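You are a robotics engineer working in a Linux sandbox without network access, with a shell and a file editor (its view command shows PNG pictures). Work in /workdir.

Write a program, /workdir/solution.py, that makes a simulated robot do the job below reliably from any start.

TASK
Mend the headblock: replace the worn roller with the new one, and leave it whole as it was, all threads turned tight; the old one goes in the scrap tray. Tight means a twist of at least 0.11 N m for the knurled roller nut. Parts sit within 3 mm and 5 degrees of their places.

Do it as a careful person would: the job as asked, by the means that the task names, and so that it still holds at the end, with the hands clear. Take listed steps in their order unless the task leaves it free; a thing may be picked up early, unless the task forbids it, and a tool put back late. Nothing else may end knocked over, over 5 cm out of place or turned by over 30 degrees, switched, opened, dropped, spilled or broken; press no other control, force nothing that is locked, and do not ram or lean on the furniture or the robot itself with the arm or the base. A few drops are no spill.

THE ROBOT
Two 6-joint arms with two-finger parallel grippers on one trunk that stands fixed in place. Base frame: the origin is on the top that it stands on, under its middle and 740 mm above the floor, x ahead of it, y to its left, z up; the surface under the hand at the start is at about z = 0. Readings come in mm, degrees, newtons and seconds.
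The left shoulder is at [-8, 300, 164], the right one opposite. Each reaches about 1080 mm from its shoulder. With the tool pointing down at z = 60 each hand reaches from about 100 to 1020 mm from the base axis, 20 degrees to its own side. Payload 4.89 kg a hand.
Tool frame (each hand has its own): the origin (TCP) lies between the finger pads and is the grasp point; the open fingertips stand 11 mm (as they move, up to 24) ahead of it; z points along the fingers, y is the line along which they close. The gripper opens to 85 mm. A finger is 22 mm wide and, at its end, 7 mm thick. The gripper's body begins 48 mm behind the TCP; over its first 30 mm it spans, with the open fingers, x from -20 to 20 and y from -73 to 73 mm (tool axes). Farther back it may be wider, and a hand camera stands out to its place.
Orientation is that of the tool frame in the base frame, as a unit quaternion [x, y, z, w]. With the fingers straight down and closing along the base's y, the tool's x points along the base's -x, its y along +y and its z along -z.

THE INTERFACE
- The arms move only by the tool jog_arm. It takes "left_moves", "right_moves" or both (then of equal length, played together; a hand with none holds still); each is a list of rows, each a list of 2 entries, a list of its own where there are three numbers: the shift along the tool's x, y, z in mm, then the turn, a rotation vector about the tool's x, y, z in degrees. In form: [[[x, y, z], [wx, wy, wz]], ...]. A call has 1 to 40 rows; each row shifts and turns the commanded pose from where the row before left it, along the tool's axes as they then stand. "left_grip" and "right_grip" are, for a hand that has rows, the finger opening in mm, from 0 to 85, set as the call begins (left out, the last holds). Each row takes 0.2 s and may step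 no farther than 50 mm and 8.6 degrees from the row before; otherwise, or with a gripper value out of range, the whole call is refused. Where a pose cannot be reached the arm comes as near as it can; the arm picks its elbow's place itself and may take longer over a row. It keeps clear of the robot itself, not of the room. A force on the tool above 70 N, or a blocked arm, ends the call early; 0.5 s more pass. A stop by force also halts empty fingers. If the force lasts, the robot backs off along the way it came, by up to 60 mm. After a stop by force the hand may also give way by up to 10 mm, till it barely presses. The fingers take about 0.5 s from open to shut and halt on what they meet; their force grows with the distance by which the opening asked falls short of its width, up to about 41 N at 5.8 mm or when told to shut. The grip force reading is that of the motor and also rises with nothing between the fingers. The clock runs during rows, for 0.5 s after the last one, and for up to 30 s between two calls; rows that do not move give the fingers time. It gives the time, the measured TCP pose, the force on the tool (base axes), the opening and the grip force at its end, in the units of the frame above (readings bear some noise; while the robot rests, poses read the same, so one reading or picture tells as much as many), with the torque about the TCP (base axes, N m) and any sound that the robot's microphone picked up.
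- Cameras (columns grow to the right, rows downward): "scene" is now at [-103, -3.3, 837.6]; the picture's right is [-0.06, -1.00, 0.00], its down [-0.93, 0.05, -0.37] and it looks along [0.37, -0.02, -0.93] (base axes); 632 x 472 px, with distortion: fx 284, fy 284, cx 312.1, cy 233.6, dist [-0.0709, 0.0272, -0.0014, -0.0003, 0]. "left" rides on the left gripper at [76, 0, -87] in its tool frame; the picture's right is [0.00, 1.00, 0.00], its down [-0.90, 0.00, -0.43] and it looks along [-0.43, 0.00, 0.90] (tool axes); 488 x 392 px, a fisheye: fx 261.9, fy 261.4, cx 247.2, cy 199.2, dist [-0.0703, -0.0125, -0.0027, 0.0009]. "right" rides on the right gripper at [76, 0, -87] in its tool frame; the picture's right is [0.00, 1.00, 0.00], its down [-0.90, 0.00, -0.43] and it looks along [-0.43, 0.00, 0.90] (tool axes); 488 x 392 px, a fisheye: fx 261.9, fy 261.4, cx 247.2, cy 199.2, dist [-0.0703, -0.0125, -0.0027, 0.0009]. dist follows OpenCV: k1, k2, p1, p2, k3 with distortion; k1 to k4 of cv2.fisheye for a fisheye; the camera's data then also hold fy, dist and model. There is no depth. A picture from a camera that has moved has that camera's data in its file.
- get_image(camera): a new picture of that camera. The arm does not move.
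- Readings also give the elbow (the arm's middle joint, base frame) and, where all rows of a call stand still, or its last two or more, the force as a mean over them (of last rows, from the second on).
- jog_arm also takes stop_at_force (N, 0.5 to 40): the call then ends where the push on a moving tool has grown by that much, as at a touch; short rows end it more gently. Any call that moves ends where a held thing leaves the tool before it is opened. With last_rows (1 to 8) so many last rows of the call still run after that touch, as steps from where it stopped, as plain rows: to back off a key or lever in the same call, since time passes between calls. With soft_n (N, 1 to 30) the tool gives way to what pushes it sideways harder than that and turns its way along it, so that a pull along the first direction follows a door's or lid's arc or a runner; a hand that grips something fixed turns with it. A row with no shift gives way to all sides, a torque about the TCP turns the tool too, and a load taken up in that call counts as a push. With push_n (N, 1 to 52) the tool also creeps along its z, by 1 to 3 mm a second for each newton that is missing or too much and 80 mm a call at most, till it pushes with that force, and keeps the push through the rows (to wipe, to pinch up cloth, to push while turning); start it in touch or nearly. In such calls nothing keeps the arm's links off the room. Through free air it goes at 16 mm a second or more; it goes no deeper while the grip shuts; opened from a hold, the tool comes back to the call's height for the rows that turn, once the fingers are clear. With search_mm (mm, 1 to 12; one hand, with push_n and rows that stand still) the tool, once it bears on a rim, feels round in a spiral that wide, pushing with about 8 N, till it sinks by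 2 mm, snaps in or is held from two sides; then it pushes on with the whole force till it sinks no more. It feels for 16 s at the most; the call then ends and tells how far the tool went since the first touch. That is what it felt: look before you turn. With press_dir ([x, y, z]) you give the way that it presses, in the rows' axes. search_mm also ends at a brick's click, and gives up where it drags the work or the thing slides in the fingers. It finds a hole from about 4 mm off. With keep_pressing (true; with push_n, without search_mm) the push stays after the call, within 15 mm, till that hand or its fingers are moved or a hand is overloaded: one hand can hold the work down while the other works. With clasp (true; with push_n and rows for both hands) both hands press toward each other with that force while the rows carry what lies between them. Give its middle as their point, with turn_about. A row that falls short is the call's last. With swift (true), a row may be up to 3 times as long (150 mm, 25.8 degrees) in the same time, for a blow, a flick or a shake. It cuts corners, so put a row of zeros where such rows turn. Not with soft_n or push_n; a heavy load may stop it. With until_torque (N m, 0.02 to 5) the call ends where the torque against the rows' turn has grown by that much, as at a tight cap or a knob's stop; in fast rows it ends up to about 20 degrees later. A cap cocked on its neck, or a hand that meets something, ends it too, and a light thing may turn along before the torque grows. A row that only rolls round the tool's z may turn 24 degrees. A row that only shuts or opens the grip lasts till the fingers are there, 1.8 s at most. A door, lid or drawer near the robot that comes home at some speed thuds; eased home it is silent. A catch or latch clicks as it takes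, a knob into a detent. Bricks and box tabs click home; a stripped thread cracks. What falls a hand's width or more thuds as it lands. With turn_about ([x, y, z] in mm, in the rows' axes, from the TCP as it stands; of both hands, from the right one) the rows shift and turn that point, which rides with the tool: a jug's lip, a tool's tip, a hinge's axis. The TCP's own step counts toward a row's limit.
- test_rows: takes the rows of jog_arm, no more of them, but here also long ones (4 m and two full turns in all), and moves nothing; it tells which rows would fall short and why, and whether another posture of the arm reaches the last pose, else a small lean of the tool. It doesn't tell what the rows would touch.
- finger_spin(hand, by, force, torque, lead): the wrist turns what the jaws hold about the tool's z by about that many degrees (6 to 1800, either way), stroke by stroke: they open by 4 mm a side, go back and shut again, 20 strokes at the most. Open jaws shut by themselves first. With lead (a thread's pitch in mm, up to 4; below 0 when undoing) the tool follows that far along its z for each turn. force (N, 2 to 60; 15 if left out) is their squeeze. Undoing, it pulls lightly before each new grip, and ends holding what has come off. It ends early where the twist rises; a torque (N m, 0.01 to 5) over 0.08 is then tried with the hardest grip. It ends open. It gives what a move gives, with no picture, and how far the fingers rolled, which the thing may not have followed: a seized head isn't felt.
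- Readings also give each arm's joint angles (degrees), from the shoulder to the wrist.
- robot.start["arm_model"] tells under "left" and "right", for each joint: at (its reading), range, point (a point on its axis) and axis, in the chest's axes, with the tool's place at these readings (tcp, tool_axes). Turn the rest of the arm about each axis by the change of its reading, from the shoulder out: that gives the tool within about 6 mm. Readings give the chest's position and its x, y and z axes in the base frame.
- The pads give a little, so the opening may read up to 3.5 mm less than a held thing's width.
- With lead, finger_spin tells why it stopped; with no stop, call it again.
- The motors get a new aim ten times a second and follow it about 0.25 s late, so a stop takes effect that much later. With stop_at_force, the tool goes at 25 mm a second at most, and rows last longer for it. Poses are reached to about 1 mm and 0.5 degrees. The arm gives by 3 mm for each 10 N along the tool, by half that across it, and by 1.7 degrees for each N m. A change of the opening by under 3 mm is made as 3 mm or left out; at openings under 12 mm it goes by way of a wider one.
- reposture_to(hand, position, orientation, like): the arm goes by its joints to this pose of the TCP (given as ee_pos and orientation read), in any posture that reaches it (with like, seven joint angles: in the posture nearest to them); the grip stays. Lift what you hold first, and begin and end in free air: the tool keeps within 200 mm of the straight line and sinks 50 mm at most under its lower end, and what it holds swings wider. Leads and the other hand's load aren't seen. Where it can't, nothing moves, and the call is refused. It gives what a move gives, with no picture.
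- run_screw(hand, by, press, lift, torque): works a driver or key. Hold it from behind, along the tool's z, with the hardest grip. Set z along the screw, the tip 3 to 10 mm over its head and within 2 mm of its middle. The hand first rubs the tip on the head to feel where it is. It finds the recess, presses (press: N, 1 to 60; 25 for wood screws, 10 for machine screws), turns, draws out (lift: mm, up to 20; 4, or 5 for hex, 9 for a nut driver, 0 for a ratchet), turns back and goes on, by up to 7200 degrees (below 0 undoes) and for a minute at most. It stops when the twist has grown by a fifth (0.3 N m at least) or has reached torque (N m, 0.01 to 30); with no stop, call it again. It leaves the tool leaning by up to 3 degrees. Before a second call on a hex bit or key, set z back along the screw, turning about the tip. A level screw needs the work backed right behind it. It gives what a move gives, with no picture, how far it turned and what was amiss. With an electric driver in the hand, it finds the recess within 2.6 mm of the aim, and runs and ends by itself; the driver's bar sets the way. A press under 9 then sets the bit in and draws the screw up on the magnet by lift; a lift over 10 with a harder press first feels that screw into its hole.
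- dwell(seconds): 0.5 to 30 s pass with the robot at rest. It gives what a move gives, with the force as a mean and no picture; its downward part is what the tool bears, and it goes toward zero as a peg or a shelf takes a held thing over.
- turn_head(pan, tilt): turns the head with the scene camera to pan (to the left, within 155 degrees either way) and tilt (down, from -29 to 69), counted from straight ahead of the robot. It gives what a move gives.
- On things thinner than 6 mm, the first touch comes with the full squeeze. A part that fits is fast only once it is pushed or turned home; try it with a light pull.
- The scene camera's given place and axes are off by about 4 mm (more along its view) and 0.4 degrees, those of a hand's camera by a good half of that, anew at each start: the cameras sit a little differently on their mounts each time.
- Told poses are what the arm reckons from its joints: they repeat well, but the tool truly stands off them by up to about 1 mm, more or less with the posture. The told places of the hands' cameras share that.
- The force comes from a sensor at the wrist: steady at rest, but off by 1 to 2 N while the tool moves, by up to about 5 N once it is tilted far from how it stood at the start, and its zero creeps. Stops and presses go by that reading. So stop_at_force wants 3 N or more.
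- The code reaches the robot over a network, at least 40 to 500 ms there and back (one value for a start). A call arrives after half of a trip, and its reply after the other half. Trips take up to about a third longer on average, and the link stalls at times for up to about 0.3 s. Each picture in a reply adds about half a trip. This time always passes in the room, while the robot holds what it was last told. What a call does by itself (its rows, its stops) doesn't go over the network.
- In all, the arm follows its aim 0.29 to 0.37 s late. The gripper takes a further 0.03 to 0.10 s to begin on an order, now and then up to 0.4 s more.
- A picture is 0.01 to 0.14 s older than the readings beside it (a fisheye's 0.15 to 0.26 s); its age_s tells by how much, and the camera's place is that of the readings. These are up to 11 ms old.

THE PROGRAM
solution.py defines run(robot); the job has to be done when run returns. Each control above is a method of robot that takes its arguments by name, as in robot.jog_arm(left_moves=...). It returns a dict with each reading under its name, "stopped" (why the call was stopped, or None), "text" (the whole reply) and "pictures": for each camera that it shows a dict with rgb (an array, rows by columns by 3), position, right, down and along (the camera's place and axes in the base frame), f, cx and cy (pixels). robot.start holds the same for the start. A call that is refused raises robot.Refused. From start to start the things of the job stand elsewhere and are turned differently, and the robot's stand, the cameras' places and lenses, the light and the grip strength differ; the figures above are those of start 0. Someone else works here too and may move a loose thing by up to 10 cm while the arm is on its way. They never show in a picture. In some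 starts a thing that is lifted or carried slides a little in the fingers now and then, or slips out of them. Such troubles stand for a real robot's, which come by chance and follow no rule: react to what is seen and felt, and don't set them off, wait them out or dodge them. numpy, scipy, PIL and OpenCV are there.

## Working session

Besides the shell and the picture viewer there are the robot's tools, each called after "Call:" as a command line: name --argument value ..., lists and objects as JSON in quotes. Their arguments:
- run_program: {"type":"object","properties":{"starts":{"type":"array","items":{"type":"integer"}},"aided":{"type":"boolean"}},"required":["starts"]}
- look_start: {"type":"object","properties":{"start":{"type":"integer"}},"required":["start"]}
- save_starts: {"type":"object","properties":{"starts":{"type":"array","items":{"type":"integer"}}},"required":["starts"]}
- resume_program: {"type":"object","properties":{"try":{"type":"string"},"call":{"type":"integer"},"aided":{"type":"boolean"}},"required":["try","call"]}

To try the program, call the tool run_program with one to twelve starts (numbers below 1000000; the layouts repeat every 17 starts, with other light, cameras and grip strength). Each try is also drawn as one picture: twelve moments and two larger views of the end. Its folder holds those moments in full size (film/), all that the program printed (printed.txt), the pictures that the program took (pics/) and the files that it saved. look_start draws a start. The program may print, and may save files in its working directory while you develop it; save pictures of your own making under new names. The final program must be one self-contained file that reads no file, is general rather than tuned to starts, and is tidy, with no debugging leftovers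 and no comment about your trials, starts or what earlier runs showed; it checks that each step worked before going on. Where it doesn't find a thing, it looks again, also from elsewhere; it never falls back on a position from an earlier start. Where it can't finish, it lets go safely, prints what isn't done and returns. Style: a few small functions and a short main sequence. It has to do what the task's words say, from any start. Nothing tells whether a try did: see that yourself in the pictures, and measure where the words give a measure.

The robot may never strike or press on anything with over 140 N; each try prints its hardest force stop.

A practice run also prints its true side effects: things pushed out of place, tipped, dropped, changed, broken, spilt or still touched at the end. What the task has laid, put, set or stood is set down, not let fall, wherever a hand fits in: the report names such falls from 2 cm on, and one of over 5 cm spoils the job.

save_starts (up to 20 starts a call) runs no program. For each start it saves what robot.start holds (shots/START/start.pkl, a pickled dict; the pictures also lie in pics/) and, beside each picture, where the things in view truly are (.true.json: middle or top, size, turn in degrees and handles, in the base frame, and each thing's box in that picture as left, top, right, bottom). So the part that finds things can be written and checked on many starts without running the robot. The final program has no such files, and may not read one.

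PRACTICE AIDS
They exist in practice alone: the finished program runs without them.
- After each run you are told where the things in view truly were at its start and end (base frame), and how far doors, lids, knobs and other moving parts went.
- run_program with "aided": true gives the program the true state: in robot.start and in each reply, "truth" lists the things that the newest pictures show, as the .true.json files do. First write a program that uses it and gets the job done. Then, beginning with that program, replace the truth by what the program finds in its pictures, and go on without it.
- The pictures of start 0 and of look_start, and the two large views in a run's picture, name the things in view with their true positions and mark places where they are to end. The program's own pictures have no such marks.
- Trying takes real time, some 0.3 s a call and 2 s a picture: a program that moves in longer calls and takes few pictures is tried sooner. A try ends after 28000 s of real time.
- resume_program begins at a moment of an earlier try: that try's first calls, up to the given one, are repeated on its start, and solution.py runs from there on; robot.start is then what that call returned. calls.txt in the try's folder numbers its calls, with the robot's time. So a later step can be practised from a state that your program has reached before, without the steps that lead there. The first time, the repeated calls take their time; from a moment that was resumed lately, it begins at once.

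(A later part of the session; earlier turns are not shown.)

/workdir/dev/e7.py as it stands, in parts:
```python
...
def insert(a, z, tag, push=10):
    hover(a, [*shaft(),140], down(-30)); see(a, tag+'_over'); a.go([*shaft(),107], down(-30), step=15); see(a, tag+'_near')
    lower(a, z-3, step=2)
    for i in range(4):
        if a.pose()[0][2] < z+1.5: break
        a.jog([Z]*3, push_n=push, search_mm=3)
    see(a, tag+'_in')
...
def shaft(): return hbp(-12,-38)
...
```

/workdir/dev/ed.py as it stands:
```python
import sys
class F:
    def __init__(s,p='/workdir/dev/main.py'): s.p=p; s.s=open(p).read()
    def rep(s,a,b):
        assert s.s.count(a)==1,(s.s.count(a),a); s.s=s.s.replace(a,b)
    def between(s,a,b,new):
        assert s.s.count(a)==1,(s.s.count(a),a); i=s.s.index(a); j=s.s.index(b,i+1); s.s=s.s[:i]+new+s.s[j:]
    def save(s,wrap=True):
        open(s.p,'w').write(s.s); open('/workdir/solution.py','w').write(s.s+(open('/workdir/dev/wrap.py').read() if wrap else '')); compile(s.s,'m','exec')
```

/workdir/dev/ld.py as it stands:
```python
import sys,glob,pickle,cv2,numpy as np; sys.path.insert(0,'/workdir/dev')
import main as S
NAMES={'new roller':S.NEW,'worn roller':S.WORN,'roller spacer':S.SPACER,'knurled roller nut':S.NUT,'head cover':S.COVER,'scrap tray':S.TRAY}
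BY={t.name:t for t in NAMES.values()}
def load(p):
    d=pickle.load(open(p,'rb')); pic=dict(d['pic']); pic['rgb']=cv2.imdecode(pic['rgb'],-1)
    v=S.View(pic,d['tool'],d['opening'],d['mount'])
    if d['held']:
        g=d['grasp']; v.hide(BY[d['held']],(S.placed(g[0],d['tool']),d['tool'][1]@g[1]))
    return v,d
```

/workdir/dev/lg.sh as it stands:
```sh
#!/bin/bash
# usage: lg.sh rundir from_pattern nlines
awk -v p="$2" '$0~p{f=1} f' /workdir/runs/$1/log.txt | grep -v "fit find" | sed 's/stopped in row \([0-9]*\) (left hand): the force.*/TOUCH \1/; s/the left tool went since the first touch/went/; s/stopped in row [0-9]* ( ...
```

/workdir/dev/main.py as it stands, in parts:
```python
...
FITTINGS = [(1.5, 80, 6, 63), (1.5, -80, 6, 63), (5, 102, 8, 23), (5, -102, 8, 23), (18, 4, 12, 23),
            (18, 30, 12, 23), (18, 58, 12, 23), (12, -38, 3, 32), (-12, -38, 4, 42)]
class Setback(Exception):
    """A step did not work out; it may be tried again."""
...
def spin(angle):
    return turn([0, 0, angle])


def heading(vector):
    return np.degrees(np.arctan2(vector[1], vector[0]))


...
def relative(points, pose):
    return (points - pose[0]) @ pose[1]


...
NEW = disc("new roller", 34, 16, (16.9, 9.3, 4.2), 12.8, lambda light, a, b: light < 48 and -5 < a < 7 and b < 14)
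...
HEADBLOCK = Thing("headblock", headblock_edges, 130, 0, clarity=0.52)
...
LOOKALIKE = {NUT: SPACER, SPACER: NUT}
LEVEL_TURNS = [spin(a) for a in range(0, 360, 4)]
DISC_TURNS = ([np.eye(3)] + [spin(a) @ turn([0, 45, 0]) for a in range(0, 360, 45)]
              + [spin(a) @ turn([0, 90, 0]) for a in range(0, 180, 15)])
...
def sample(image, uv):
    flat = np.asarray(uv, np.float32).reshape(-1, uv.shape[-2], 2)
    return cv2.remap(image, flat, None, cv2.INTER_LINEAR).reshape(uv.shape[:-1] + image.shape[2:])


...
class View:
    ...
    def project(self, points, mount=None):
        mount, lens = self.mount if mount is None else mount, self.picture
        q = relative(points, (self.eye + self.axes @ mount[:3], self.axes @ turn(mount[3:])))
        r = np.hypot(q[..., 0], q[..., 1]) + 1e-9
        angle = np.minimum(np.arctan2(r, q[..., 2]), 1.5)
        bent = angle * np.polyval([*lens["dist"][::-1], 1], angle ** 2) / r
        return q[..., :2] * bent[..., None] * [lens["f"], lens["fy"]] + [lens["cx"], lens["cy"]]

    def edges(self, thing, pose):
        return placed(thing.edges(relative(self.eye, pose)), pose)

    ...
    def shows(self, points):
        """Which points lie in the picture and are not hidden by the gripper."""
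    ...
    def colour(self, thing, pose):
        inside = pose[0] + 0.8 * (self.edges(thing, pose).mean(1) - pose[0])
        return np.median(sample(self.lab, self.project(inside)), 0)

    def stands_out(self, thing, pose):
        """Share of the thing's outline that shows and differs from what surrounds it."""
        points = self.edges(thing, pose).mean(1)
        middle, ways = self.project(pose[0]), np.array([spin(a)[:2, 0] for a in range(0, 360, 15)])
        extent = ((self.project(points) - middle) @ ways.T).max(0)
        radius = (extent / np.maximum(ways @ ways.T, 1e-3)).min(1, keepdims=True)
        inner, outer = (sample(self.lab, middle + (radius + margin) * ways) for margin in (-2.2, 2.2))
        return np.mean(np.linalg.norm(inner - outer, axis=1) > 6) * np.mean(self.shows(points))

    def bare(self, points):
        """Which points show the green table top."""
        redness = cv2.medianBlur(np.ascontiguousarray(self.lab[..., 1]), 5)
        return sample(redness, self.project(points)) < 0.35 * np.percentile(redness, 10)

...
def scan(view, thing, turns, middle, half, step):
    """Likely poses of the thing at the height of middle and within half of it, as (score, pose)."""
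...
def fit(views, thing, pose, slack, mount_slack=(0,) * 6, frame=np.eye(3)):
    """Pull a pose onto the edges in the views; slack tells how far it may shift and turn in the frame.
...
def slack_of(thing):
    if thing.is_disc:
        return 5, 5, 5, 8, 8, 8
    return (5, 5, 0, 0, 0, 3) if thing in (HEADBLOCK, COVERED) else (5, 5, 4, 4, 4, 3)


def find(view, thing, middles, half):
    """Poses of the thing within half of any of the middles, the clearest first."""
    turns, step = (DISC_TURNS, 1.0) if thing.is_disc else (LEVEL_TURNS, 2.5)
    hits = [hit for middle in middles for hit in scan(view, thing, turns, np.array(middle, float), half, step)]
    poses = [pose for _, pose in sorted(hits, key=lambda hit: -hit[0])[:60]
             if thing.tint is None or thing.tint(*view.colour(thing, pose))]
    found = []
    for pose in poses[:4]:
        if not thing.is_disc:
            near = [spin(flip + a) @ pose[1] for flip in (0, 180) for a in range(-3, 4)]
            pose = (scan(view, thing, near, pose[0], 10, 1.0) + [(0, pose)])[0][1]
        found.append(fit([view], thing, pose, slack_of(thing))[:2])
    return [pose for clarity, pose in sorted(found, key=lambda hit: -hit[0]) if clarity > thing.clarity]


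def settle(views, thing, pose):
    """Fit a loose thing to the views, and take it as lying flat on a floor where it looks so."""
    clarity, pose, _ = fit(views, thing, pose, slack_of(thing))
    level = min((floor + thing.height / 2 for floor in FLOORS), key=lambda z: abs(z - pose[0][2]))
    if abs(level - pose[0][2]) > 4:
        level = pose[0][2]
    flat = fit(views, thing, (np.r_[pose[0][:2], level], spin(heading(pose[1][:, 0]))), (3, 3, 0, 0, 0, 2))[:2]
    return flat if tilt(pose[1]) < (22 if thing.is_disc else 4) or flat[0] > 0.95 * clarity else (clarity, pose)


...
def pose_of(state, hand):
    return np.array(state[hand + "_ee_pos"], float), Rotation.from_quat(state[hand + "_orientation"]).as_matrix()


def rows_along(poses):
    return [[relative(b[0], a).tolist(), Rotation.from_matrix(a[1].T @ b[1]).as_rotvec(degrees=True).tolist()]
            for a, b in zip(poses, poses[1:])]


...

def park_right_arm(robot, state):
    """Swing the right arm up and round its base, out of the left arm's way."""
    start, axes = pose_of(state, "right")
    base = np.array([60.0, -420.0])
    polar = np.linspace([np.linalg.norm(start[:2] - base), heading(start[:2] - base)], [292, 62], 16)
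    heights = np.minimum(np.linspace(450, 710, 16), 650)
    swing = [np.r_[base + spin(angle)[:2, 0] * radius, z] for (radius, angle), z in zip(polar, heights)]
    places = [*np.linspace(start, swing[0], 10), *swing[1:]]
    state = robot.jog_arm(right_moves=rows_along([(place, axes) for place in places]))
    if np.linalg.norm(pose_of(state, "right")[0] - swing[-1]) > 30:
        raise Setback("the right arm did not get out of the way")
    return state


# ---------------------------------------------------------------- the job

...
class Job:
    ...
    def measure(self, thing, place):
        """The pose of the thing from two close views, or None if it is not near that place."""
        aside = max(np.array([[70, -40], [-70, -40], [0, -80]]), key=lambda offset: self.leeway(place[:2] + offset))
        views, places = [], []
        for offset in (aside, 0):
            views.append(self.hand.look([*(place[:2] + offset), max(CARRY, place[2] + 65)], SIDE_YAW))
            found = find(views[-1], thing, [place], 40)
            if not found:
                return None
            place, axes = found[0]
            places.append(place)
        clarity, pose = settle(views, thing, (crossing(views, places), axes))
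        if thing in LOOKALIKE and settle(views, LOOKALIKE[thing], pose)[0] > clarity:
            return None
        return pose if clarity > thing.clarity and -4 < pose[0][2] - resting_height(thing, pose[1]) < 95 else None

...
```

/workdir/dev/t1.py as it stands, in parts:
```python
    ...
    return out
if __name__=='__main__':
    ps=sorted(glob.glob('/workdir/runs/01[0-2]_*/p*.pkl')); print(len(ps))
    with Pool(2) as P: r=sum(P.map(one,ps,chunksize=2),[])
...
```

View /workdir/v/a.png

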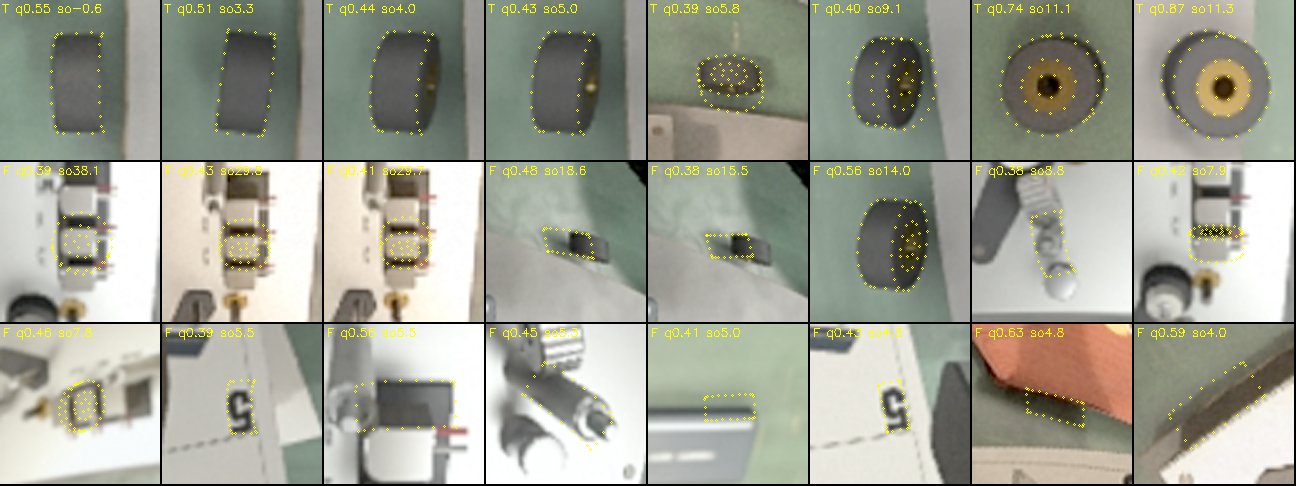

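```bash
cd /workdir && cat > dev/e1.py <<'E'
import sys; sys.path.insert(0,'/workdir/dev')
from ed import F
f=F()
f.between('    def stands_out(self','    def bare(self','''    def contrast(self, thing, pose):
        """How much lighter or greener than a dark thing its surroundings are, where they differ the least."""
        middle, ways = self.project(pose[0]), np.array([spin(a)[:2, 0] for a in range(0, 380, 10)])
        extent = ((self.project(self.edges(thing, pose).mean(1)) - middle) @ ways.T).max(0)
        radius = (extent / np.maximum(ways @ ways.T, 1e-3)).min(1, keepdims=True)
        inner, outer = (sample(self.lab, middle + (radius + margin) * ways) for margin in (-3, 3))
        return np.convolve(((outer - inner)[:, :2] * [1, -1]).max(1), np.ones(3) / 3, "valid").min()

''')
f.between('def find(view','def settle(','''def find(view, thing, middles, half):
    """Poses of the thing within half of any of the middles, the most convincing first."""
    def merit(hit):
        """A black roller on edge shows few edges, so its outline counts too."""
        return hit[0] + (0.04 * np.clip(view.contrast(thing, hit[1]) - 5, -5, 3) if thing is NEW else 0)

    def plausible(pose):
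        in_sight = view.shows(view.edges(thing, pose).mean(1)).mean() > (0.8 if thing.is_disc else 0.4)
        return in_sight and (thing.tint is None or thing.tint(*view.colour(thing, pose)))

    turns, step = (DISC_TURNS, 1.0) if thing.is_disc else (LEVEL_TURNS, 2.5)
    hits = [hit for middle in middles for hit in scan(view, thing, turns, np.array(middle, float), half, step)]
    hits = [hit for hit in sorted(hits, key=lambda hit: -hit[0])[:100] if plausible(hit[1])]
    found = []
    for _, pose in sorted(hits, key=merit, reverse=True)[:4]:
        if not thing.is_disc:
            near = [spin(flip + a) @ pose[1] for flip in (0, 180) for a in range(-3, 4)]
            pose = (scan(view, thing, near, pose[0], 10, 1.0) + [(0, pose)])[0][1]
        found.append(fit([view], thing, pose, slack_of(thing))[:2])
    return [hit[1] for hit in sorted(found, key=merit, reverse=True) if merit(hit) > thing.clarity]


''')
f.rep("return pose if clarity > thing.clarity and -4","return pose if clarity > 0.8 * thing.clarity and -4")
f.between('def park_right_arm','# ---------------------------------------------------------------- the job','''def park_right_arm(robot, state):
    """Swing the right arm up and round its base, out of the left arm's way; returns the new readings."""
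    start, axes = pose_of(state, "right")
    base = np.array([60.0, -420.0])
    polar = np.linspace([np.linalg.norm(start[:2] - base), heading(start[:2] - base)], [292, 62], 21)
    heights = np.clip(np.linspace(450, 710, 21), min(start[2], 650), 650)
    swing = [np.r_[base + spin(angle)[:2, 0] * radius, z] for (radius, angle), z in zip(polar, heights)]
    places = [*np.linspace(start, swing[0], 10), *swing[1:]]
    return robot.jog_arm(right_moves=rows_along([(place, axes) for place in places]))


''')
f.save()
E
python3 - <<'E'
import numpy as np
for s in ([316,-789,336],[537,-474,342],[499,-257,308],[436,-464,264],[223,-318,347]):
    s=np.array(s,float);b=np.array([60,-420.]);r=np.linalg.norm(s[:2]-b);a=np.degrees(np.arctan2(*(s[:2]-b)[::-1]));print(r.round(),a.round(),np.radians(62-a)*r/15)
E
grep -m3 "" runs/012_start31/log.txt; cat runs/012_start31/calls.txt | head -5; ls runs/012_start31 | head; python3 -c "
import pickle;d=pickle.load(open('/workdir/shots/14/start.pkl','rb'));print(d['right_ee_pos'],d['arm_model']['right'].keys() if isinstance(d['arm_model']['right'],dict) else '')"
```

```text
449.0 -55.0 61.269258663146324
480.0 -6.0 38.238349597372476
468.0 20.0 22.68314000023432
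379.0 -7.0 30.249813216016985
192.0 32.0 6.70369434399468
== step prepare at call 0
  #1 jog t3 275.9,130.1,274.7 F 1,-1,-1 w85.2 
!! SETBACK row 10 steps farther than a row can; nothing moved
1 2.7 s jog_arm
2 4.2 s jog_arm
3 5.8 s jog_arm
4 7.4 s jog_arm
5 8.9 s jog_arm
calls.txt
film
film.png
log.txt
pics
printed.txt
solution.py
[436.4, -464.4, 264.4] dict_keys(['at', 'range', 'point', 'axis', 'slides', 'tcp', 'tool_axes'])
```

```bash
cd /workdir && python3 - <<'E'
s=open('dev/e1.py').read()
s=s.replace('''[np.linalg.norm(start[:2] - base), heading(start[:2] - base)], [292, 62], 21)''','''[min(np.linalg.norm(start[:2] - base), 400), heading(start[:2] - base)], [292, 62], 31)''').replace('np.linspace(450, 710, 21)','np.linspace(450, 710, 31)')
s=s.replace('''    return robot.jog_arm(right_moves=rows_along([(place, axes) for place in places]))
''','''    state = robot.jog_arm(right_moves=rows_along([(place, axes) for place in places]))
    if np.linalg.norm(pose_of(state, "right")[0] - swing[-1]) > 30:
        raise Setback("the right arm did not get out of the way")
    return state
''')
exec(s)
E
cd dev && cat > t2.py <<'E'
from ld import *
from multiprocessing import Pool
def one(p):
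    v,d=load(p); t=d['truth'].get('new roller'); x,y,z=d['tool'][0]; th=S.NEW
    if d['held']: return []
    if z>250:
        ticks=np.arange(-240,300,120); f=S.find(v,th,[[x+a,y+b,c] for a in ticks for b in ticks for c in (19.3,46.2)],64)
    elif t and t['centre'][2]<30 and np.hypot(t['centre'][0]-x,t['centre'][1]-y)<100: f=S.find(v,th,[np.array(t['centre'])+[10,-10,8]],40)
    else: return []
    f=[p_ for p_ in f if p_[0][0]<470]
    vis=t is not None and t['centre'][2]<30 and v.shows(np.array([t['centre']],float))[0]
    hit=[bool(t) and np.linalg.norm(v.project(q[0])-v.project(np.array(t['centre'],float)))<8 for q in f]
    return [(p[-20:-4],z>250,bool(vis),hit,[tuple(np.round(q[0]).astype(int).tolist()) for q,h in zip(f,hit) if not h])]
if __name__=='__main__':
    with Pool(2) as P: r=sum(P.map(one,sorted(glob.glob('/workdir/runs/01[0-2]_*/p*.pkl')),chunksize=2),[])
    for ov in (True,False):
        R=[x for x in r if x[1]==ov]; V=[x for x in R if x[2]]
        print('ov' if ov else 'close',len(R),'visible',len(V),'first',sum(x[3][:1]==[True] for x in V),'any',sum(any(x[3]) for x in V),'false',sum(len(x[4]) for x in R))
        print('  missed',[x[0] for x in V if x[3][:1]!=[True]]); print('  false',[x[4][0] for x in R if x[4]][:12])
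E
time OMP_NUM_THREADS=1 OPENBLAS_NUM_THREADS=1 python3 t2.py
```

```text
ov 70 visible 16 first 15 any 15 false 38
  missed ['012_start25/p001']
  false [(191, -122, 51), (191, -122, 53), (234, -169, 17), (231, -101, 49), (234, -140, 44), (234, -171, 17), (231, -101, 51), (392, 303, 45), (234, -170, 19), (231, -103, 49), (233, -152, 46), (230, -102, 50)]
close 30 visible 30 first 29 any 29 false 2
  missed ['010_start20/p018']
  false [(172, -89, 31), (171, -91, 22)]
real	2m1.831s
user	3m59.302s
sys	0m1.486s
```

```bash
cd /workdir && cat > dev/e1.py <<'E'
import sys; sys.path.insert(0,'/workdir/dev')
from ed import F
f=F()
f.rep('''    def sweep(self, thing, levels):''','''    def is_fitting(self, place):
        """Whether the place lies inside one of the headblock's fittings other than the shaft."""
        x, y, z = relative(place, self.poses[HEADBLOCK])
        return any(np.hypot(x - a, y - b) < radius + 4 and z < top for a, b, radius, top in FITTINGS[:-1])

    def sweep(self, thing, levels):''')
f.rep('''        if thing in LOOKALIKE and settle(views, LOOKALIKE[thing], pose)[0] > clarity:
''','''        if self.is_fitting(pose[0]) or (thing in LOOKALIKE and settle(views, LOOKALIKE[thing], pose)[0] > clarity):
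''')
f.rep("        sightings = self.sweep(thing, levels)\n","        sightings = (pose for pose in self.sweep(thing, levels) if not self.is_fitting(pose[0]))\n")
f.save()
E
python3 dev/e1.py
```

```text
(no output)
```

Call:
run_program --starts '[34,35,36,38,39,40,41,43,44,45,46,48]' --aided true

```text
start 34: the program ran to its end; ended at 844 s after 209 calls; force stops 0; side effects: none; picture: runs/013_start34/film.png
truly, at the start (base frame, mm): new roller middle [276.0, 106.0, 23.0], turned 67.0 degrees; head cover middle [213.0, -170.0, 95.0], turned -90.0 degrees; worn roller middle [203.0, -208.0, 46.0], turned -90.0 degrees; scrap tray top [203.0, 202.0, 19.0], turned 78.0 degrees; headblock leaflet middle [416.0, -326.0, 133.0], turned -93.0 degrees; crew t-shirt middle [509.0, 40.0, 11.0], its own corners (two of the hem, then the upper outer ends) [[389.0, 16.0, 11.0], [389.0, 83.0, 8.0], [480.0, 112.0, 9.0], [477.0, -33.0, 11.0]], the middle of its top edge [385.0, 38.0, 7.0], 26% lying open; headblock board middle [215.0, 0.0, 8.0], turned -90.0 degrees; headblock middle [215.0, -170.0, 56.0], turned -90.0 degrees; scrap tray middle [203.0, 202.0, 28.0], turned 78.0 degrees
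truly, at the end (base frame, mm): new roller middle [201.0, -208.0, 46.0], turned 95.0 degrees; head cover middle [212.0, -170.0, 95.0], turned -91.0 degrees; worn roller middle [202.0, 203.0, 27.0], turned -147.0 degrees; scrap tray top [203.0, 202.0, 19.0], turned 78.0 degrees; scrap tray middle [203.0, 202.0, 28.0], turned 78.0 degrees; headblock board middle [215.0, 0.0, 8.0], turned -90.0 degrees; crew t-shirt middle [509.0, 40.0, 11.0], its own corners (two of the hem, then the upper outer ends) [[389.0, 16.0, 11.0], [389.0, 83.0, 8.0], [480.0, 112.0, 9.0], [477.0, -33.0, 11.0]], the middle of its top edge [385.0, 38.0, 7.0], 26% lying open; headblock middle [214.0, -170.0, 56.0], turned -91.0 degrees
Setback: the cover slipped from the fingers
Setback: the fingers met something on the way to the cover
The headblock is mended.

start 35: the program ran to its end; ended at 724 s after 218 calls; force stops 0; side effects: none; picture: runs/013_start35/film.png
truly, at the start (base frame, mm): new roller middle [165.0, 58.0, 23.0], turned -92.0 degrees; head cover middle [213.0, -170.0, 95.0], turned -90.0 degrees; worn roller middle [203.0, -208.0, 46.0], turned -90.0 degrees; scrap tray top [215.0, 245.0, 19.0], turned -90.0 degrees; crew t-shirt middle [509.0, 40.0, 11.0], its own corners (two of the hem, then the upper outer ends) [[389.0, 16.0, 11.0], [389.0, 83.0, 8.0], [480.0, 112.0, 9.0], [477.0, -33.0, 11.0]], the middle of its top edge [385.0, 39.0, 7.0], 26% lying open; headblock leaflet middle [493.0, -324.0, 133.0], turned -95.0 degrees; headblock board middle [215.0, 0.0, 8.0], turned -90.0 degrees; headblock middle [215.0, -170.0, 56.0], turned -90.0 degrees; scrap tray middle [215.0, 245.0, 28.0], turned -90.0 degrees
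truly, at the end (base frame, mm): new roller middle [165.0, 58.0, 23.0], turned -92.0 degrees; roller spacer middle [497.0, 286.0, 5.0], turned -150.0 degrees; knurled roller nut middle [497.0, 209.0, 7.0], turned -148.0 degrees; head cover middle [405.0, 266.0, 8.0], turned -90.0 degrees; worn roller middle [393.0, 426.0, 8.0], turned 59.0 degrees; scrap tray top [215.0, 245.0, 19.0], turned -90.0 degrees; scrap tray middle [215.0, 245.0, 28.0], turned -90.0 degrees; headblock board middle [215.0, 0.0, 8.0], turned -90.0 degrees; crew t-shirt middle [509.0, 40.0, 11.0], its own corners (two of the hem, then the upper outer ends) [[389.0, 16.0, 11.0], [389.0, 83.0, 8.0], [480.0, 112.0, 9.0], [477.0, -33.0, 11.0]], the middle of its top edge [385.0, 39.0, 7.0], 26% lying open; headblock middle [214.0, -170.0, 56.0], turned -90.0 degrees
Setback: the worn roller did not come to rest where it should
Setback: the worn roller did not come to rest where it should
Setback: the worn roller did not come to rest where it should
Setback: the worn roller did not come to rest where it should
Setback: the worn roller did not come to rest where it should
Setback: the worn roller did not come to rest where it should
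Not done: put the worn roller in the scrap tray, fit the new roller, refit the spacer, screw the nut tight, refit the cover

start 36: the program ran to its end; ended at 721 s after 170 calls; force stops 0; side effects: none; picture: runs/013_start36/film.png
truly, at the start (base frame, mm): new roller middle [274.0, 105.0, 23.0], turned -98.0 degrees; roller spacer middle [203.0, -208.0, 59.0], turned -90.0 degrees; knurled roller nut middle [203.0, -208.0, 70.0], turned -90.0 degrees; head cover middle [213.0, -170.0, 95.0], turned -90.0 degrees; worn roller middle [203.0, -208.0, 46.0], turned -90.0 degrees; scrap tray top [158.0, 149.0, 19.0], turned -76.0 degrees; headblock leaflet middle [454.0, -286.0, 133.0], turned -96.0 degrees; crew t-shirt middle [509.0, 40.0, 11.0], its own corners (two of the hem, then the upper outer ends) [[389.0, 16.0, 11.0], [389.0, 83.0, 8.0], [480.0, 112.0, 9.0], [477.0, -33.0, 11.0]], the middle of its top edge [385.0, 39.0, 7.0], 26% lying open; headblock middle [215.0, -170.0, 56.0], turned -90.0 degrees
truly, at the end (base frame, mm): new roller middle [202.0, -204.0, 46.0], turned -66.0 degrees; roller spacer middle [202.0, -204.0, 59.0], turned -134.0 degrees; head cover middle [211.0, -166.0, 95.0], turned -88.0 degrees; worn roller middle [159.0, 150.0, 27.0], turned -150.0 degrees; scrap tray top [158.0, 149.0, 19.0], turned -76.0 degrees; scrap tray middle [158.0, 149.0, 28.0], turned -76.0 degrees; headblock board middle [215.0, 0.0, 8.0], turned -90.0 degrees; crew t-shirt middle [509.0, 40.0, 11.0], its own corners (two of the hem, then the upper outer ends) [[389.0, 16.0, 11.0], [389.0, 83.0, 8.0], [480.0, 112.0, 9.0], [477.0, -33.0, 11.0]], the middle of its top edge [385.0, 39.0, 7.0], 26% lying open; headblock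 middle [213.0, -166.0, 56.0], turned -88.0 degrees
The headblock is mended.

start 38: the program ran to its end; ended at 1107 s after 441 calls; force stops 0; side effects: none; picture: runs/013_start38/film.png
truly, at the start (base frame, mm): new roller middle [145.0, 130.0, 23.0], turned 23.0 degrees; roller spacer middle [203.0, -158.0, 59.0], turned -90.0 degrees; knurled roller nut middle [203.0, -158.0, 70.0], turned -90.0 degrees; head cover middle [213.0, -120.0, 95.0], turned -90.0 degrees; worn roller middle [203.0, -158.0, 46.0], turned -90.0 degrees; scrap tray top [265.0, 209.0, 19.0], turned -148.0 degrees; headblock leaflet middle [474.0, -297.0, 133.0], turned -77.0 degrees; crew t-shirt middle [509.0, 90.0, 11.0], its own corners (two of the hem, then the upper outer ends) [[389.0, 66.0, 11.0], [389.0, 133.0, 8.0], [480.0, 162.0, 9.0], [477.0, 17.0, 11.0]], the middle of its top edge [385.0, 89.0, 7.0], 26% lying open
truly, at the end (base frame, mm): new roller middle [202.0, -157.0, 46.0], turned 50.0 degrees; knurled roller nut middle [496.0, 280.0, 7.0], turned -148.0 degrees; head cover middle [404.0, 316.0, 8.0], turned -90.0 degrees; worn roller middle [265.0, 208.0, 27.0], turned -148.0 degrees; scrap tray top [265.0, 209.0, 19.0], turned -148.0 degrees; scrap tray middle [265.0, 209.0, 28.0], turned -148.0 degrees; headblock board middle [215.0, 50.0, 8.0], turned -90.0 degrees; crew t-shirt middle [509.0, 90.0, 11.0], its own corners (two of the hem, then the upper outer ends) [[389.0, 66.0, 11.0], [389.0, 133.0, 8.0], [480.0, 162.0, 9.0], [477.0, 17.0, 11.0]], the middle of its top edge [385.0, 89.0, 7.0], 26% lying open; headblock middle [215.0, -119.0, 56.0], turned -90.0 degrees
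Setback: the fingers did not close on the spacer
Setback: the spacer is nowhere to be seen
Setback: the spacer is nowhere to be seen
Setback: the hand did not get where it was sent (out of reach)
Setback: the hand did not get where it was sent (out of reach)
Setback: the hand did not get where it was sent (out of reach)
Not done: refit the spacer, screw the nut tight, refit the cover

start 39: the program ran to its end; ended at 732 s after 172 calls; force stops 0; side effects: none; picture: runs/013_start39/film.png
truly, at the start (base frame, mm): new roller middle [188.0, 69.0, 23.0], turned -54.0 degrees; head cover middle [213.0, -170.0, 95.0], turned -90.0 degrees; worn roller middle [203.0, -208.0, 46.0], turned -90.0 degrees; scrap tray top [275.0, 177.0, 19.0], turned 159.0 degrees; crew t-shirt middle [509.0, 40.0, 11.0], its own corners (two of the hem, then the upper outer ends) [[389.0, 16.0, 11.0], [389.0, 83.0, 8.0], [480.0, 112.0, 9.0], [477.0, -33.0, 11.0]], the middle of its top edge [385.0, 39.0, 7.0], 26% lying open; headblock leaflet middle [525.0, -279.0, 133.0], turned -89.0 degrees; headblock middle [215.0, -170.0, 56.0], turned -90.0 degrees; scrap tray middle [275.0, 177.0, 28.0], turned 159.0 degrees
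truly, at the end (base frame, mm): new roller middle [202.0, -207.0, 46.0], turned -23.0 degrees; head cover middle [213.0, -169.0, 95.0], turned -90.0 degrees; worn roller middle [276.0, 178.0, 27.0], turned -150.0 degrees; scrap tray top [275.0, 177.0, 19.0], turned 159.0 degrees; scrap tray middle [275.0, 177.0, 28.0], turned 159.0 degrees; headblock board middle [215.0, 0.0, 8.0], turned -90.0 degrees; crew t-shirt middle [509.0, 40.0, 11.0], its own corners (two of the hem, then the upper outer ends) [[389.0, 16.0, 11.0], [389.0, 83.0, 8.0], [480.0, 112.0, 9.0], [477.0, -33.0, 11.0]], the middle of its top edge [385.0, 39.0, 7.0], 26% lying open; headblock middle [215.0, -169.0, 56.0], turned -90.0 degrees
The headblock is mended.

start 40: the program ran to its end; ended at 906 s after 214 calls; force stops 0; side effects: none; picture: runs/013_start40/film.png
truly, at the start (base frame, mm): new roller middle [205.0, 105.0, 23.0], turned -163.0 degrees; head cover middle [213.0, -170.0, 95.0], turned -90.0 degrees; worn roller middle [203.0, -208.0, 46.0], turned -90.0 degrees; scrap tray top [210.0, 200.0, 19.0], turned 31.0 degrees; headblock leaflet middle [461.0, -372.0, 133.0], turned -91.0 degrees; crew t-shirt middle [509.0, 40.0, 11.0], its own corners (two of the hem, then the upper outer ends) [[389.0, 16.0, 11.0], [389.0, 83.0, 8.0], [480.0, 112.0, 9.0], [477.0, -33.0, 11.0]], the middle of its top edge [385.0, 39.0, 7.0], 26% lying open; headblock middle [215.0, -170.0, 56.0], turned -90.0 degrees
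truly, at the end (base frame, mm): new roller middle [202.0, -207.0, 46.0], turned -134.0 degrees; head cover middle [212.0, -169.0, 95.0], turned -91.0 degrees; worn roller middle [208.0, 199.0, 27.0], turned -150.0 degrees; scrap tray top [210.0, 200.0, 19.0], turned 31.0 degrees; scrap tray middle [210.0, 200.0, 28.0], turned 31.0 degrees; headblock board middle [215.0, 0.0, 8.0], turned -90.0 degrees; crew t-shirt middle [509.0, 40.0, 11.0], its own corners (two of the hem, then the upper outer ends) [[389.0, 16.0, 11.0], [389.0, 83.0, 8.0], [480.0, 112.0, 9.0], [477.0, -33.0, 11.0]], the middle of its top edge [385.0, 39.0, 7.0], 26% lying open; headblock middle [214.0, -169.0, 56.0], turned -90.0 degrees
Setback: the cover slipped from the fingers
Setback: the fingers did not close on the nut
The headblock is mended.

start 41: the program ran to its end; ended at 704 s after 211 calls; force stops 0; side effects: none; picture: runs/013_start41/film.png
truly, at the start (base frame, mm): new roller middle [248.0, 17.0, 23.0], turned 100.0 degrees; roller spacer middle [203.0, -208.0, 59.0], turned -90.0 degrees; knurled roller nut middle [203.0, -208.0, 70.0], turned -90.0 degrees; head cover middle [213.0, -170.0, 95.0], turned -90.0 degrees; worn roller middle [203.0, -208.0, 46.0], turned -90.0 degrees; scrap tray top [190.0, 236.0, 19.0], turned 70.0 degrees; headblock leaflet middle [455.0, -305.0, 133.0], turned -90.0 degrees; crew t-shirt middle [509.0, 40.0, 11.0], its own corners (two of the hem, then the upper outer ends) [[389.0, 16.0, 11.0], [389.0, 83.0, 8.0], [480.0, 112.0, 9.0], [477.0, -33.0, 11.0]], the middle of its top edge [385.0, 39.0, 7.0], 26% lying open; headblock board middle [215.0, 0.0, 8.0], turned -90.0 degrees; headblock middle [215.0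, -170.0, 56.0], turned -90.0 degrees
truly, at the end (base frame, mm): new roller middle [248.0, 17.0, 23.0], turned 100.0 degrees; roller spacer middle [499.0, 294.0, 5.0], turned -150.0 degrees; knurled roller nut middle [499.0, 218.0, 7.0], turned -149.0 degrees; head cover middle [407.0, 262.0, 8.0], turned -90.0 degrees; worn roller middle [395.0, 422.0, 8.0], turned 60.0 degrees; scrap tray top [190.0, 236.0, 19.0], turned 70.0 degrees; scrap tray middle [190.0, 236.0, 28.0], turned 70.0 degrees; headblock board middle [215.0, 0.0, 8.0], turned -90.0 degrees; crew t-shirt middle [509.0, 40.0, 11.0], its own corners (two of the hem, then the upper outer ends) [[389.0, 16.0, 11.0], [389.0, 83.0, 8.0], [480.0, 112.0, 9.0], [477.0, -33.0, 11.0]], the middle of its top edge [385.0, 39.0, 7.0], 26% lying open; headblock middle [214.0, -170.0, 56.0], turned -90.0 degrees
Setback: the worn roller did not come to rest where it should
Setback: the worn roller did not come to rest where it should
Setback: the worn roller did not come to rest where it should
Setback: the worn roller did not come to rest where it should
Setback: the worn roller did not come to rest where it should
Setback: the worn roller did not come to rest where it should
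Not done: put the worn roller in the scrap tray, fit the new roller, refit the spacer, screw the nut tight, refit the cover

start 43: the program ran to its end; ended at 782 s after 171 calls; force stops 0; side effects: none; picture: runs/013_start43/film.png
truly, at the start (base frame, mm): new roller middle [310.0, 144.0, 23.0], turned 153.0 degrees; head cover middle [263.0, -220.0, 95.0], turned -90.0 degrees; worn roller middle [253.0, -258.0, 46.0], turned -90.0 degrees; scrap tray top [240.0, -4.0, 19.0], turned 52.0 degrees; headblock leaflet middle [596.0, -349.0, 133.0], turned -84.0 degrees; crew t-shirt middle [559.0, -10.0, 11.0], its own corners (two of the hem, then the upper outer ends) [[439.0, -34.0, 11.0], [439.0, 33.0, 8.0], [530.0, 62.0, 9.0], [527.0, -83.0, 11.0]], the middle of its top edge [435.0, -11.0, 7.0], 26% lying open; headblock board middle [265.0, -50.0, 8.0], turned -90.0 degrees; headblock middle [265.0, -220.0, 56.0], turned -90.0 degrees; scrap tray middle [240.0, -4.0, 28.0], turned 52.0 degrees
truly, at the end (base frame, mm): new roller middle [252.0, -257.0, 46.0], turned -178.0 degrees; head cover middle [262.0, -219.0, 95.0], turned -91.0 degrees; worn roller middle [241.0, -6.0, 27.0], turned -148.0 degrees; scrap tray top [240.0, -4.0, 19.0], turned 52.0 degrees; scrap tray middle [240.0, -4.0, 28.0], turned 52.0 degrees; headblock board middle [265.0, -50.0, 8.0], turned -90.0 degrees; crew t-shirt middle [559.0, -10.0, 11.0], its own corners (two of the hem, then the upper outer ends) [[439.0, -34.0, 11.0], [439.0, 33.0, 8.0], [530.0, 62.0, 9.0], [527.0, -83.0, 11.0]], the middle of its top edge [435.0, -11.0, 7.0], 26% lying open; headblock middle [264.0, -219.0, 56.0], turned -91.0 degrees
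The headblock is mended.

start 44: the program ran to its end; ended at 854 s after 218 calls; force stops 0; side effects: none; picture: runs/013_start44/film.png
truly, at the start (base frame, mm): new roller middle [268.0, 41.0, 23.0], turned 60.0 degrees; roller spacer middle [203.0, -208.0, 59.0], turned -90.0 degrees; knurled roller nut middle [203.0, -208.0, 70.0], turned -90.0 degrees; head cover middle [213.0, -170.0, 95.0], turned -90.0 degrees; worn roller middle [203.0, -208.0, 46.0], turned -90.0 degrees; scrap tray top [208.0, 146.0, 19.0], turned -90.0 degrees; crew t-shirt middle [509.0, 40.0, 11.0], its own corners (two of the hem, then the upper outer ends) [[389.0, 16.0, 11.0], [389.0, 83.0, 8.0], [480.0, 112.0, 9.0], [477.0, -33.0, 11.0]], the middle of its top edge [385.0, 39.0, 7.0], 26% lying open; headblock leaflet middle [515.0, -313.0, 133.0], turned -77.0 degrees; headblock middle [215.0, -170.0, 56.0], turned -90.0 degrees
truly, at the end (base frame, mm): new roller middle [201.0, -207.0, 46.0], turned 90.0 degrees; roller spacer middle [202.0, -207.0, 59.0], turned -119.0 degrees; knurled roller nut middle [201.0, -207.0, 70.0], turned -120.0 degrees; head cover middle [212.0, -169.0, 95.0], turned -91.0 degrees; worn roller middle [207.0, 146.0, 27.0], turned -150.0 degrees; scrap tray top [208.0, 146.0, 19.0], turned -90.0 degrees; scrap tray middle [208.0, 146.0, 28.0], turned -90.0 degrees; headblock board middle [215.0, 0.0, 8.0], turned -90.0 degrees; crew t-shirt middle [509.0, 40.0, 11.0], its own corners (two of the hem, then the upper outer ends) [[389.0, 16.0, 11.0], [389.0, 83.0, 8.0], [480.0, 112.0, 9.0], [477.0, -33.0, 11.0]], the middle of its top edge [385.0, 39.0, 7.0], 26% lying open; headblock middle [214.0, -169.0,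 56.0], turned -91.0 degrees
Setback: the fingers did not close on the spacer
Setback: the cover does not go on
The headblock is mended.

start 45: the program ran to its end; ended at 973 s after 228 calls; force stops 0; side effects: none; picture: runs/013_start45/film.png
truly, at the start (base frame, mm): new roller middle [284.0, 109.0, 23.0], turned 135.0 degrees; head cover middle [213.0, -170.0, 95.0], turned -90.0 degrees; worn roller middle [203.0, -208.0, 46.0], turned -90.0 degrees; scrap tray top [167.0, 86.0, 19.0], turned -150.0 degrees; headblock leaflet middle [430.0, -355.0, 133.0], turned -86.0 degrees; crew t-shirt middle [509.0, 40.0, 11.0], its own corners (two of the hem, then the upper outer ends) [[389.0, 16.0, 11.0], [389.0, 83.0, 8.0], [480.0, 112.0, 9.0], [477.0, -33.0, 11.0]], the middle of its top edge [385.0, 39.0, 7.0], 26% lying open; headblock board middle [215.0, 0.0, 8.0], turned -90.0 degrees; headblock middle [215.0, -170.0, 56.0], turned -90.0 degrees; scrap tray middle [167.0, 86.0, 28.0], turned -150.0 degrees
truly, at the end (base frame, mm): new roller middle [208.0, -203.0, 46.0], turned 169.0 degrees; head cover middle [215.0, -163.0, 95.0], turned -85.0 degrees; worn roller middle [167.0, 87.0, 27.0], turned -145.0 degrees; scrap tray top [167.0, 86.0, 19.0], turned -150.0 degrees; scrap tray middle [167.0, 86.0, 28.0], turned -150.0 degrees; headblock board middle [215.0, 0.0, 8.0], turned -90.0 degrees; crew t-shirt middle [509.0, 40.0, 11.0], its own corners (two of the hem, then the upper outer ends) [[389.0, 16.0, 11.0], [389.0, 83.0, 8.0], [480.0, 112.0, 9.0], [477.0, -33.0, 11.0]], the middle of its top edge [385.0, 39.0, 7.0], 26% lying open; headblock middle [217.0, -163.0, 56.0], turned -86.0 degrees
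Setback: the cover does not go on
Setback: the cover has slid in the fingers
The headblock is mended.

start 46: the program ran to its end; ended at 781 s after 172 calls; force stops 0; side effects: none; picture: runs/013_start46/film.png
truly, at the start (base frame, mm): new roller middle [190.0, 35.0, 23.0], turned -138.0 degrees; head cover middle [213.0, -170.0, 95.0], turned -90.0 degrees; worn roller middle [203.0, -208.0, 46.0], turned -90.0 degrees; scrap tray top [270.0, 182.0, 19.0], turned -176.0 degrees; headblock leaflet middle [481.0, -295.0, 133.0], turned -104.0 degrees; crew t-shirt middle [509.0, 40.0, 11.0], its own corners (two of the hem, then the upper outer ends) [[389.0, 16.0, 11.0], [389.0, 83.0, 8.0], [480.0, 112.0, 9.0], [477.0, -33.0, 11.0]], the middle of its top edge [385.0, 39.0, 7.0], 26% lying open; headblock middle [215.0, -170.0, 56.0], turned -90.0 degrees
truly, at the end (base frame, mm): new roller middle [202.0, -207.0, 46.0], turned -109.0 degrees; head cover middle [212.0, -169.0, 95.0], turned -90.0 degrees; worn roller middle [271.0, 183.0, 27.0], turned -149.0 degrees; scrap tray top [270.0, 182.0, 19.0], turned -176.0 degrees; scrap tray middle [270.0, 182.0, 28.0], turned -176.0 degrees; headblock board middle [215.0, 0.0, 8.0], turned -90.0 degrees; crew t-shirt middle [509.0, 40.0, 11.0], its own corners (two of the hem, then the upper outer ends) [[389.0, 16.0, 11.0], [389.0, 83.0, 8.0], [480.0, 112.0, 9.0], [477.0, -33.0, 11.0]], the middle of its top edge [385.0, 39.0, 7.0], 26% lying open; headblock middle [214.0, -169.0, 56.0], turned -90.0 degrees
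The headblock is mended.

start 48: the program ran to its end; ended at 731 s after 172 calls; force stops 0; side effects: none; picture: runs/013_start48/film.png
truly, at the start (base frame, mm): new roller middle [310.0, -29.0, 23.0], turned 49.0 degrees; roller spacer middle [253.0, -308.0, 59.0], turned -90.0 degrees; knurled roller nut middle [253.0, -308.0, 70.0], turned -90.0 degrees; head cover middle [263.0, -270.0, 95.0], turned -90.0 degrees; worn roller middle [253.0, -308.0, 46.0], turned -90.0 degrees; scrap tray top [170.0, 77.0, 14.0], turned 90.0 degrees; crew t-shirt middle [559.0, -60.0, 11.0], its own corners (two of the hem, then the upper outer ends) [[439.0, -84.0, 11.0], [439.0, -17.0, 8.0], [530.0, 12.0, 9.0], [527.0, -133.0, 11.0]], the middle of its top edge [435.0, -61.0, 7.0], 26% lying open; headblock leaflet middle [512.0, -432.0, 133.0], turned -96.0 degrees; headblock board middle [265.0, -100.0, 8.0], turned -90.0 degrees; headblock middle [265.0, -270.0, 56.0], turned -90.0 degrees; scrap tray middle [168.0, 77.0, 22.0], turned 90.0 degrees
truly, at the end (base frame, mm): new roller middle [253.0, -307.0, 46.0], turned 78.0 degrees; roller spacer middle [253.0, -306.0, 59.0], turned -119.0 degrees; knurled roller nut middle [253.0, -307.0, 70.0], turned -117.0 degrees; head cover middle [263.0, -269.0, 95.0], turned -90.0 degrees; worn roller middle [149.0, 77.0, 12.0], turned -150.0 degrees; scrap tray top [149.0, 76.0, 4.0], turned 90.0 degrees; scrap tray middle [149.0, 76.0, 13.0], turned 90.0 degrees; headblock board middle [265.0, -100.0, 8.0], turned -90.0 degrees; crew t-shirt middle [559.0, -60.0, 11.0], its own corners (two of the hem, then the upper outer ends) [[439.0, -84.0, 11.0], [439.0, -17.0, 8.0], [530.0, 12.0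, 9.0], [527.0, -133.0, 11.0]], the middle of its top edge [435.0, -61.0, 7.0], 26% lying open
The headblock is mended.
```

```bash
cd /workdir && dev/lg.sh 013_start35 "step scrap" 42 | tail -27; echo; dev/lg.sh 013_start41 "step scrap" 36 | tail -9
```

```text
    grasp worn roller q0.71 -1.8,-1.4,19.0 tilt 2.7 
  #74 jog t383 622.5,57.1,140.8 F -0,0,-0 w33.5 
#75 p15 622,57,141 yaw -90
    grasp worn roller q0.72 -1.5,-1.5,19.0 tilt 3.0 
  #76 jog t390 582.4,87.7,139.8 F -1,0,-0 w33.5 
#77 p16 582,88,140 yaw -90
    grasp worn roller q0.74 -1.5,-1.7,19.0 tilt 2.6 
  #78 jog t394 282.7,201.2,139.7 F 0,0,-0 w33.5 
#79 p17 283,201,140 yaw -90
    grasp worn roller q0.73 -1.7,-1.3,19.0 tilt 2.7 
  #80 jog t397 215.7,245.8,140.5 F -0,0,-0 w33.5 
#81 p18 216,246,140 yaw -90
    grasp worn roller q0.68 -1.8,-1.6,19.0 tilt 2.6 
    fit settle tray q0.70 214.2,246.0,26.7 tilt 7.5 hd 90.3 err -0.8,1.0,-1.3 T0 
    fit settle tray q0.59 213.6,245.7,27.5 tilt 0.0 hd 90.2 err -1.4,0.7,-0.5 T0 
  #82 jog t400 214.7,247.9,140.1 F -0,-0,-0 w33.5 
  #83 jog t404 214.5,247.8,58.8 F 0,0,-1 w33.5 stop_a=7
  #84 jog t408 214.6,247.8,47.4 F -0,1,-0 w33.5 stop_a=6
!! SETBACK the worn roller did not come to rest where it should
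  #85 jog t411 214.0,247.9,91.9 F -1,0,-0 w33.5 
  #86 jog t414 393.4,425.4,139.1 F -0,1,-1 w33.5 
#87 p19 393,425,139 yaw -90
    grasp worn roller q0.63 -1.8,-1.7,19.0 tilt 2.3 
  #88 jog t416 392.1,427.2,140.4 F -0,0,-0 w33.5 
  #89 jog t422 394.5,427.6,40.2 F -1,0,-0 w33.5 stop_a=7
  #90 jog t425 393.9,427.3,27.1 F -0,0,0 w33.5 stop_a=6 TOUCH 12
  #91 jog t426 393.9,427.3,27.1 F -0,0,0 w43.2 left_g=43

#80 p16 393,424,140 yaw -90
    grasp worn roller q0.61 1.1,-1.3,19.4 tilt 3.4 
  #81 jog t404 394.1,421.9,140.1 F 0,1,-0 w33.5 
  #82 jog t409 394.2,422.0,41.8 F 0,1,1 w33.5 stop_a=7
  #83 jog t412 394.0,422.2,29.2 F 1,1,2 w33.5 stop_a=6 TOUCH 12
  #84 jog t413 394.0,422.1,29.1 F 0,1,1 w43.3 left_g=43
  #85 jog t415 394.1,422.0,58.7 F 0,0,-0 w43.3 
== step scrap worn roller at call 85
  #86 jog t417 463.0,382.6,140.0 F -0,1,0 w43.3 
```

```bash
cd /workdir && dev/lg.sh 013_start38 "step slip_on spacer" 34; grep "^#" runs/013_start38/log.txt | sed -n '32,80p' | cut -d' ' -f2,3 | tr '\n' ' '; grep -B3 "did not get" runs/013_start38/log.txt | cut -c1-200 | head -8
```

```text
== step slip_on spacer at call 107
  #108 jog t452 497.0,281.7,139.0 F -1,-0,-0 w43.6 
#109 p25 497,282,139 yaw -90
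  #110 jog t454 497.2,361.7,139.8 F 0,-0,0 w43.6 
#111 p26 497,362,140 yaw -90
    fit settle spacer q0.88 497.7,361.5,4.3 tilt 4.1 hd -1.9 err 1.7,-0.5,-0.7 T0 
    fit settle spacer q0.84 497.8,361.7,4.5 tilt 0.0 hd -1.9 err 1.8,-0.3,-0.5 T0 
    fit settle nut q0.81 497.7,361.3,2.2 tilt 4.0 hd -3.0 err 1.7,81.3,-4.8 T0 
    fit settle nut q0.80 497.8,361.7,2.2 tilt 0.0 hd -7.8 err 1.8,81.7,-4.8 T0 
  #112 jog t457 498.4,362.0,139.7 F -0,-0,-0 w43.6 
  #113 jog t458 498.4,362.0,139.7 F -0,-0,-0 w35.6 left_g=35
  #114 jog t463 498.6,362.1,36.6 F 0,-0,0 w35.6 stop_a=7
  #115 jog t466 498.5,361.5,25.5 F 0,-0,0 w35.6 stop_a=6
  #116 jog t467 498.4,361.5,25.4 F 0,-0,0 w0.0 left_g=0
!! SETBACK the fingers did not close on the spacer
  #117 jog t468 498.4,361.5,25.4 F 0,0,0 w38.0 left_g=38
  #118 jog t472 497.7,361.0,138.9 F 0,0,-1 w38.0 
== step slip_on spacer at call 118
  #119 jog t474 497.9,282.1,141.0 F -0,0,0 w38.0 
#120 p27 498,282,141 yaw -90
  #121 jog t479 400.0,329.9,274.3 F 0,0,-0 w38.0 
#122 p28 400,330,274 yaw 0
  #123 jog t487 424.0,240.4,140.3 F -0,0,0 w38.0 
#124 p29 424,240,140 yaw -90
  #125 jog t489 493.4,280.6,139.6 F 0,0,-0 w38.0 
#126 p30 493,281,140 yaw -90
    fit settle spacer q0.72 497.6,279.2,11.2 tilt 14.1 hd -0.0 err -31.4,-128.8,6.2 T0 
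    fit settle spacer q0.66 497.7,279.1,11.2 tilt 0.0 hd -0.2 err -31.3,-128.9,6.2 T0 
    fit settle nut q0.85 498.1,277.3,6.2 tilt 15.9 hd -0.5 err 2.1,-2.7,-0.8 T0 
    fit settle nut q0.77 497.6,279.1,6.5 tilt 0.0 hd -0.3 err 1.6,-0.9,-0.5 T0 
  #127 jog t492 409.8,244.7,140.2 F 0,0,0 w38.0 
#128 p31 410,245,140 yaw -90
  #129 jog t495 483.9,285.4,140.5 F -0,-0,-0 w38.0 
#130 p32 484,285,140 yaw -90
p32 484,285,140 p33 620,315,140 p34 619,347,140 p35 275,131,276 p36 162,-179,140 p37 132,-204,140 p38 237,-128,140 p39 298,221,275 p40 427,239,140 p41 493,281,139 p42 427,238,140 p43 494,280,140 p44 412,239,140 p45 483,285,139 p46 410,242,140 p47 484,285,140 p48 231,-21,276 p49 143,-283,140 p50 185,-208,140 p51 130,-221,140 p52 160,-213,140 p53 276,-149,275 p54 135,-199,139 p55 134,-198,140 p56 224,-154,140 p57 230,-299,275 p58 134,-196,140 p59 225,-154,140 p60 130,-189,140 p61 498,281,138 p62 400,330,275 p63 413,243,140 p64 483,286,140 p65 424,240,140 p66 493,282,141 p67 275,130,274 p68 160,-178,139 p69 132,-204,140 p70 224,-152,140 p71 298,220,275 p72 426,239,140 p73 494,282,140 p74 426,238,140 p75 494,281,140 p76 409,240,140 p77 485,285,140 p78 409,240,140 p79 483,284,139 p80 231,-20,276     fit find spacer q0.69 173.9,-587.2,44.3 tilt 43.3 hd -90.0 err -355.1,-995.2,39.3 T0 
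  #313 jog t852 187.2,-409.9,274.9 F -0,0,-1 w38.0 
  #314 jog t853 187.5,-410.0,274.8 F -0,0,-1 w38.0 
!! SETBACK the hand did not get where it was sent (out of reach)
--
    fit find spacer q0.81 163.8,-591.8,42.6 tilt 42.2 hd -90.0 err -365.2,-999.8,37.6 T0 
  #375 jog t976 185.1,-410.5,275.0 F 0,-0,0 w38.0 
  #376 jog t977 185.4,-410.7,274.7 F 0,-0,-0 w38.0 
```

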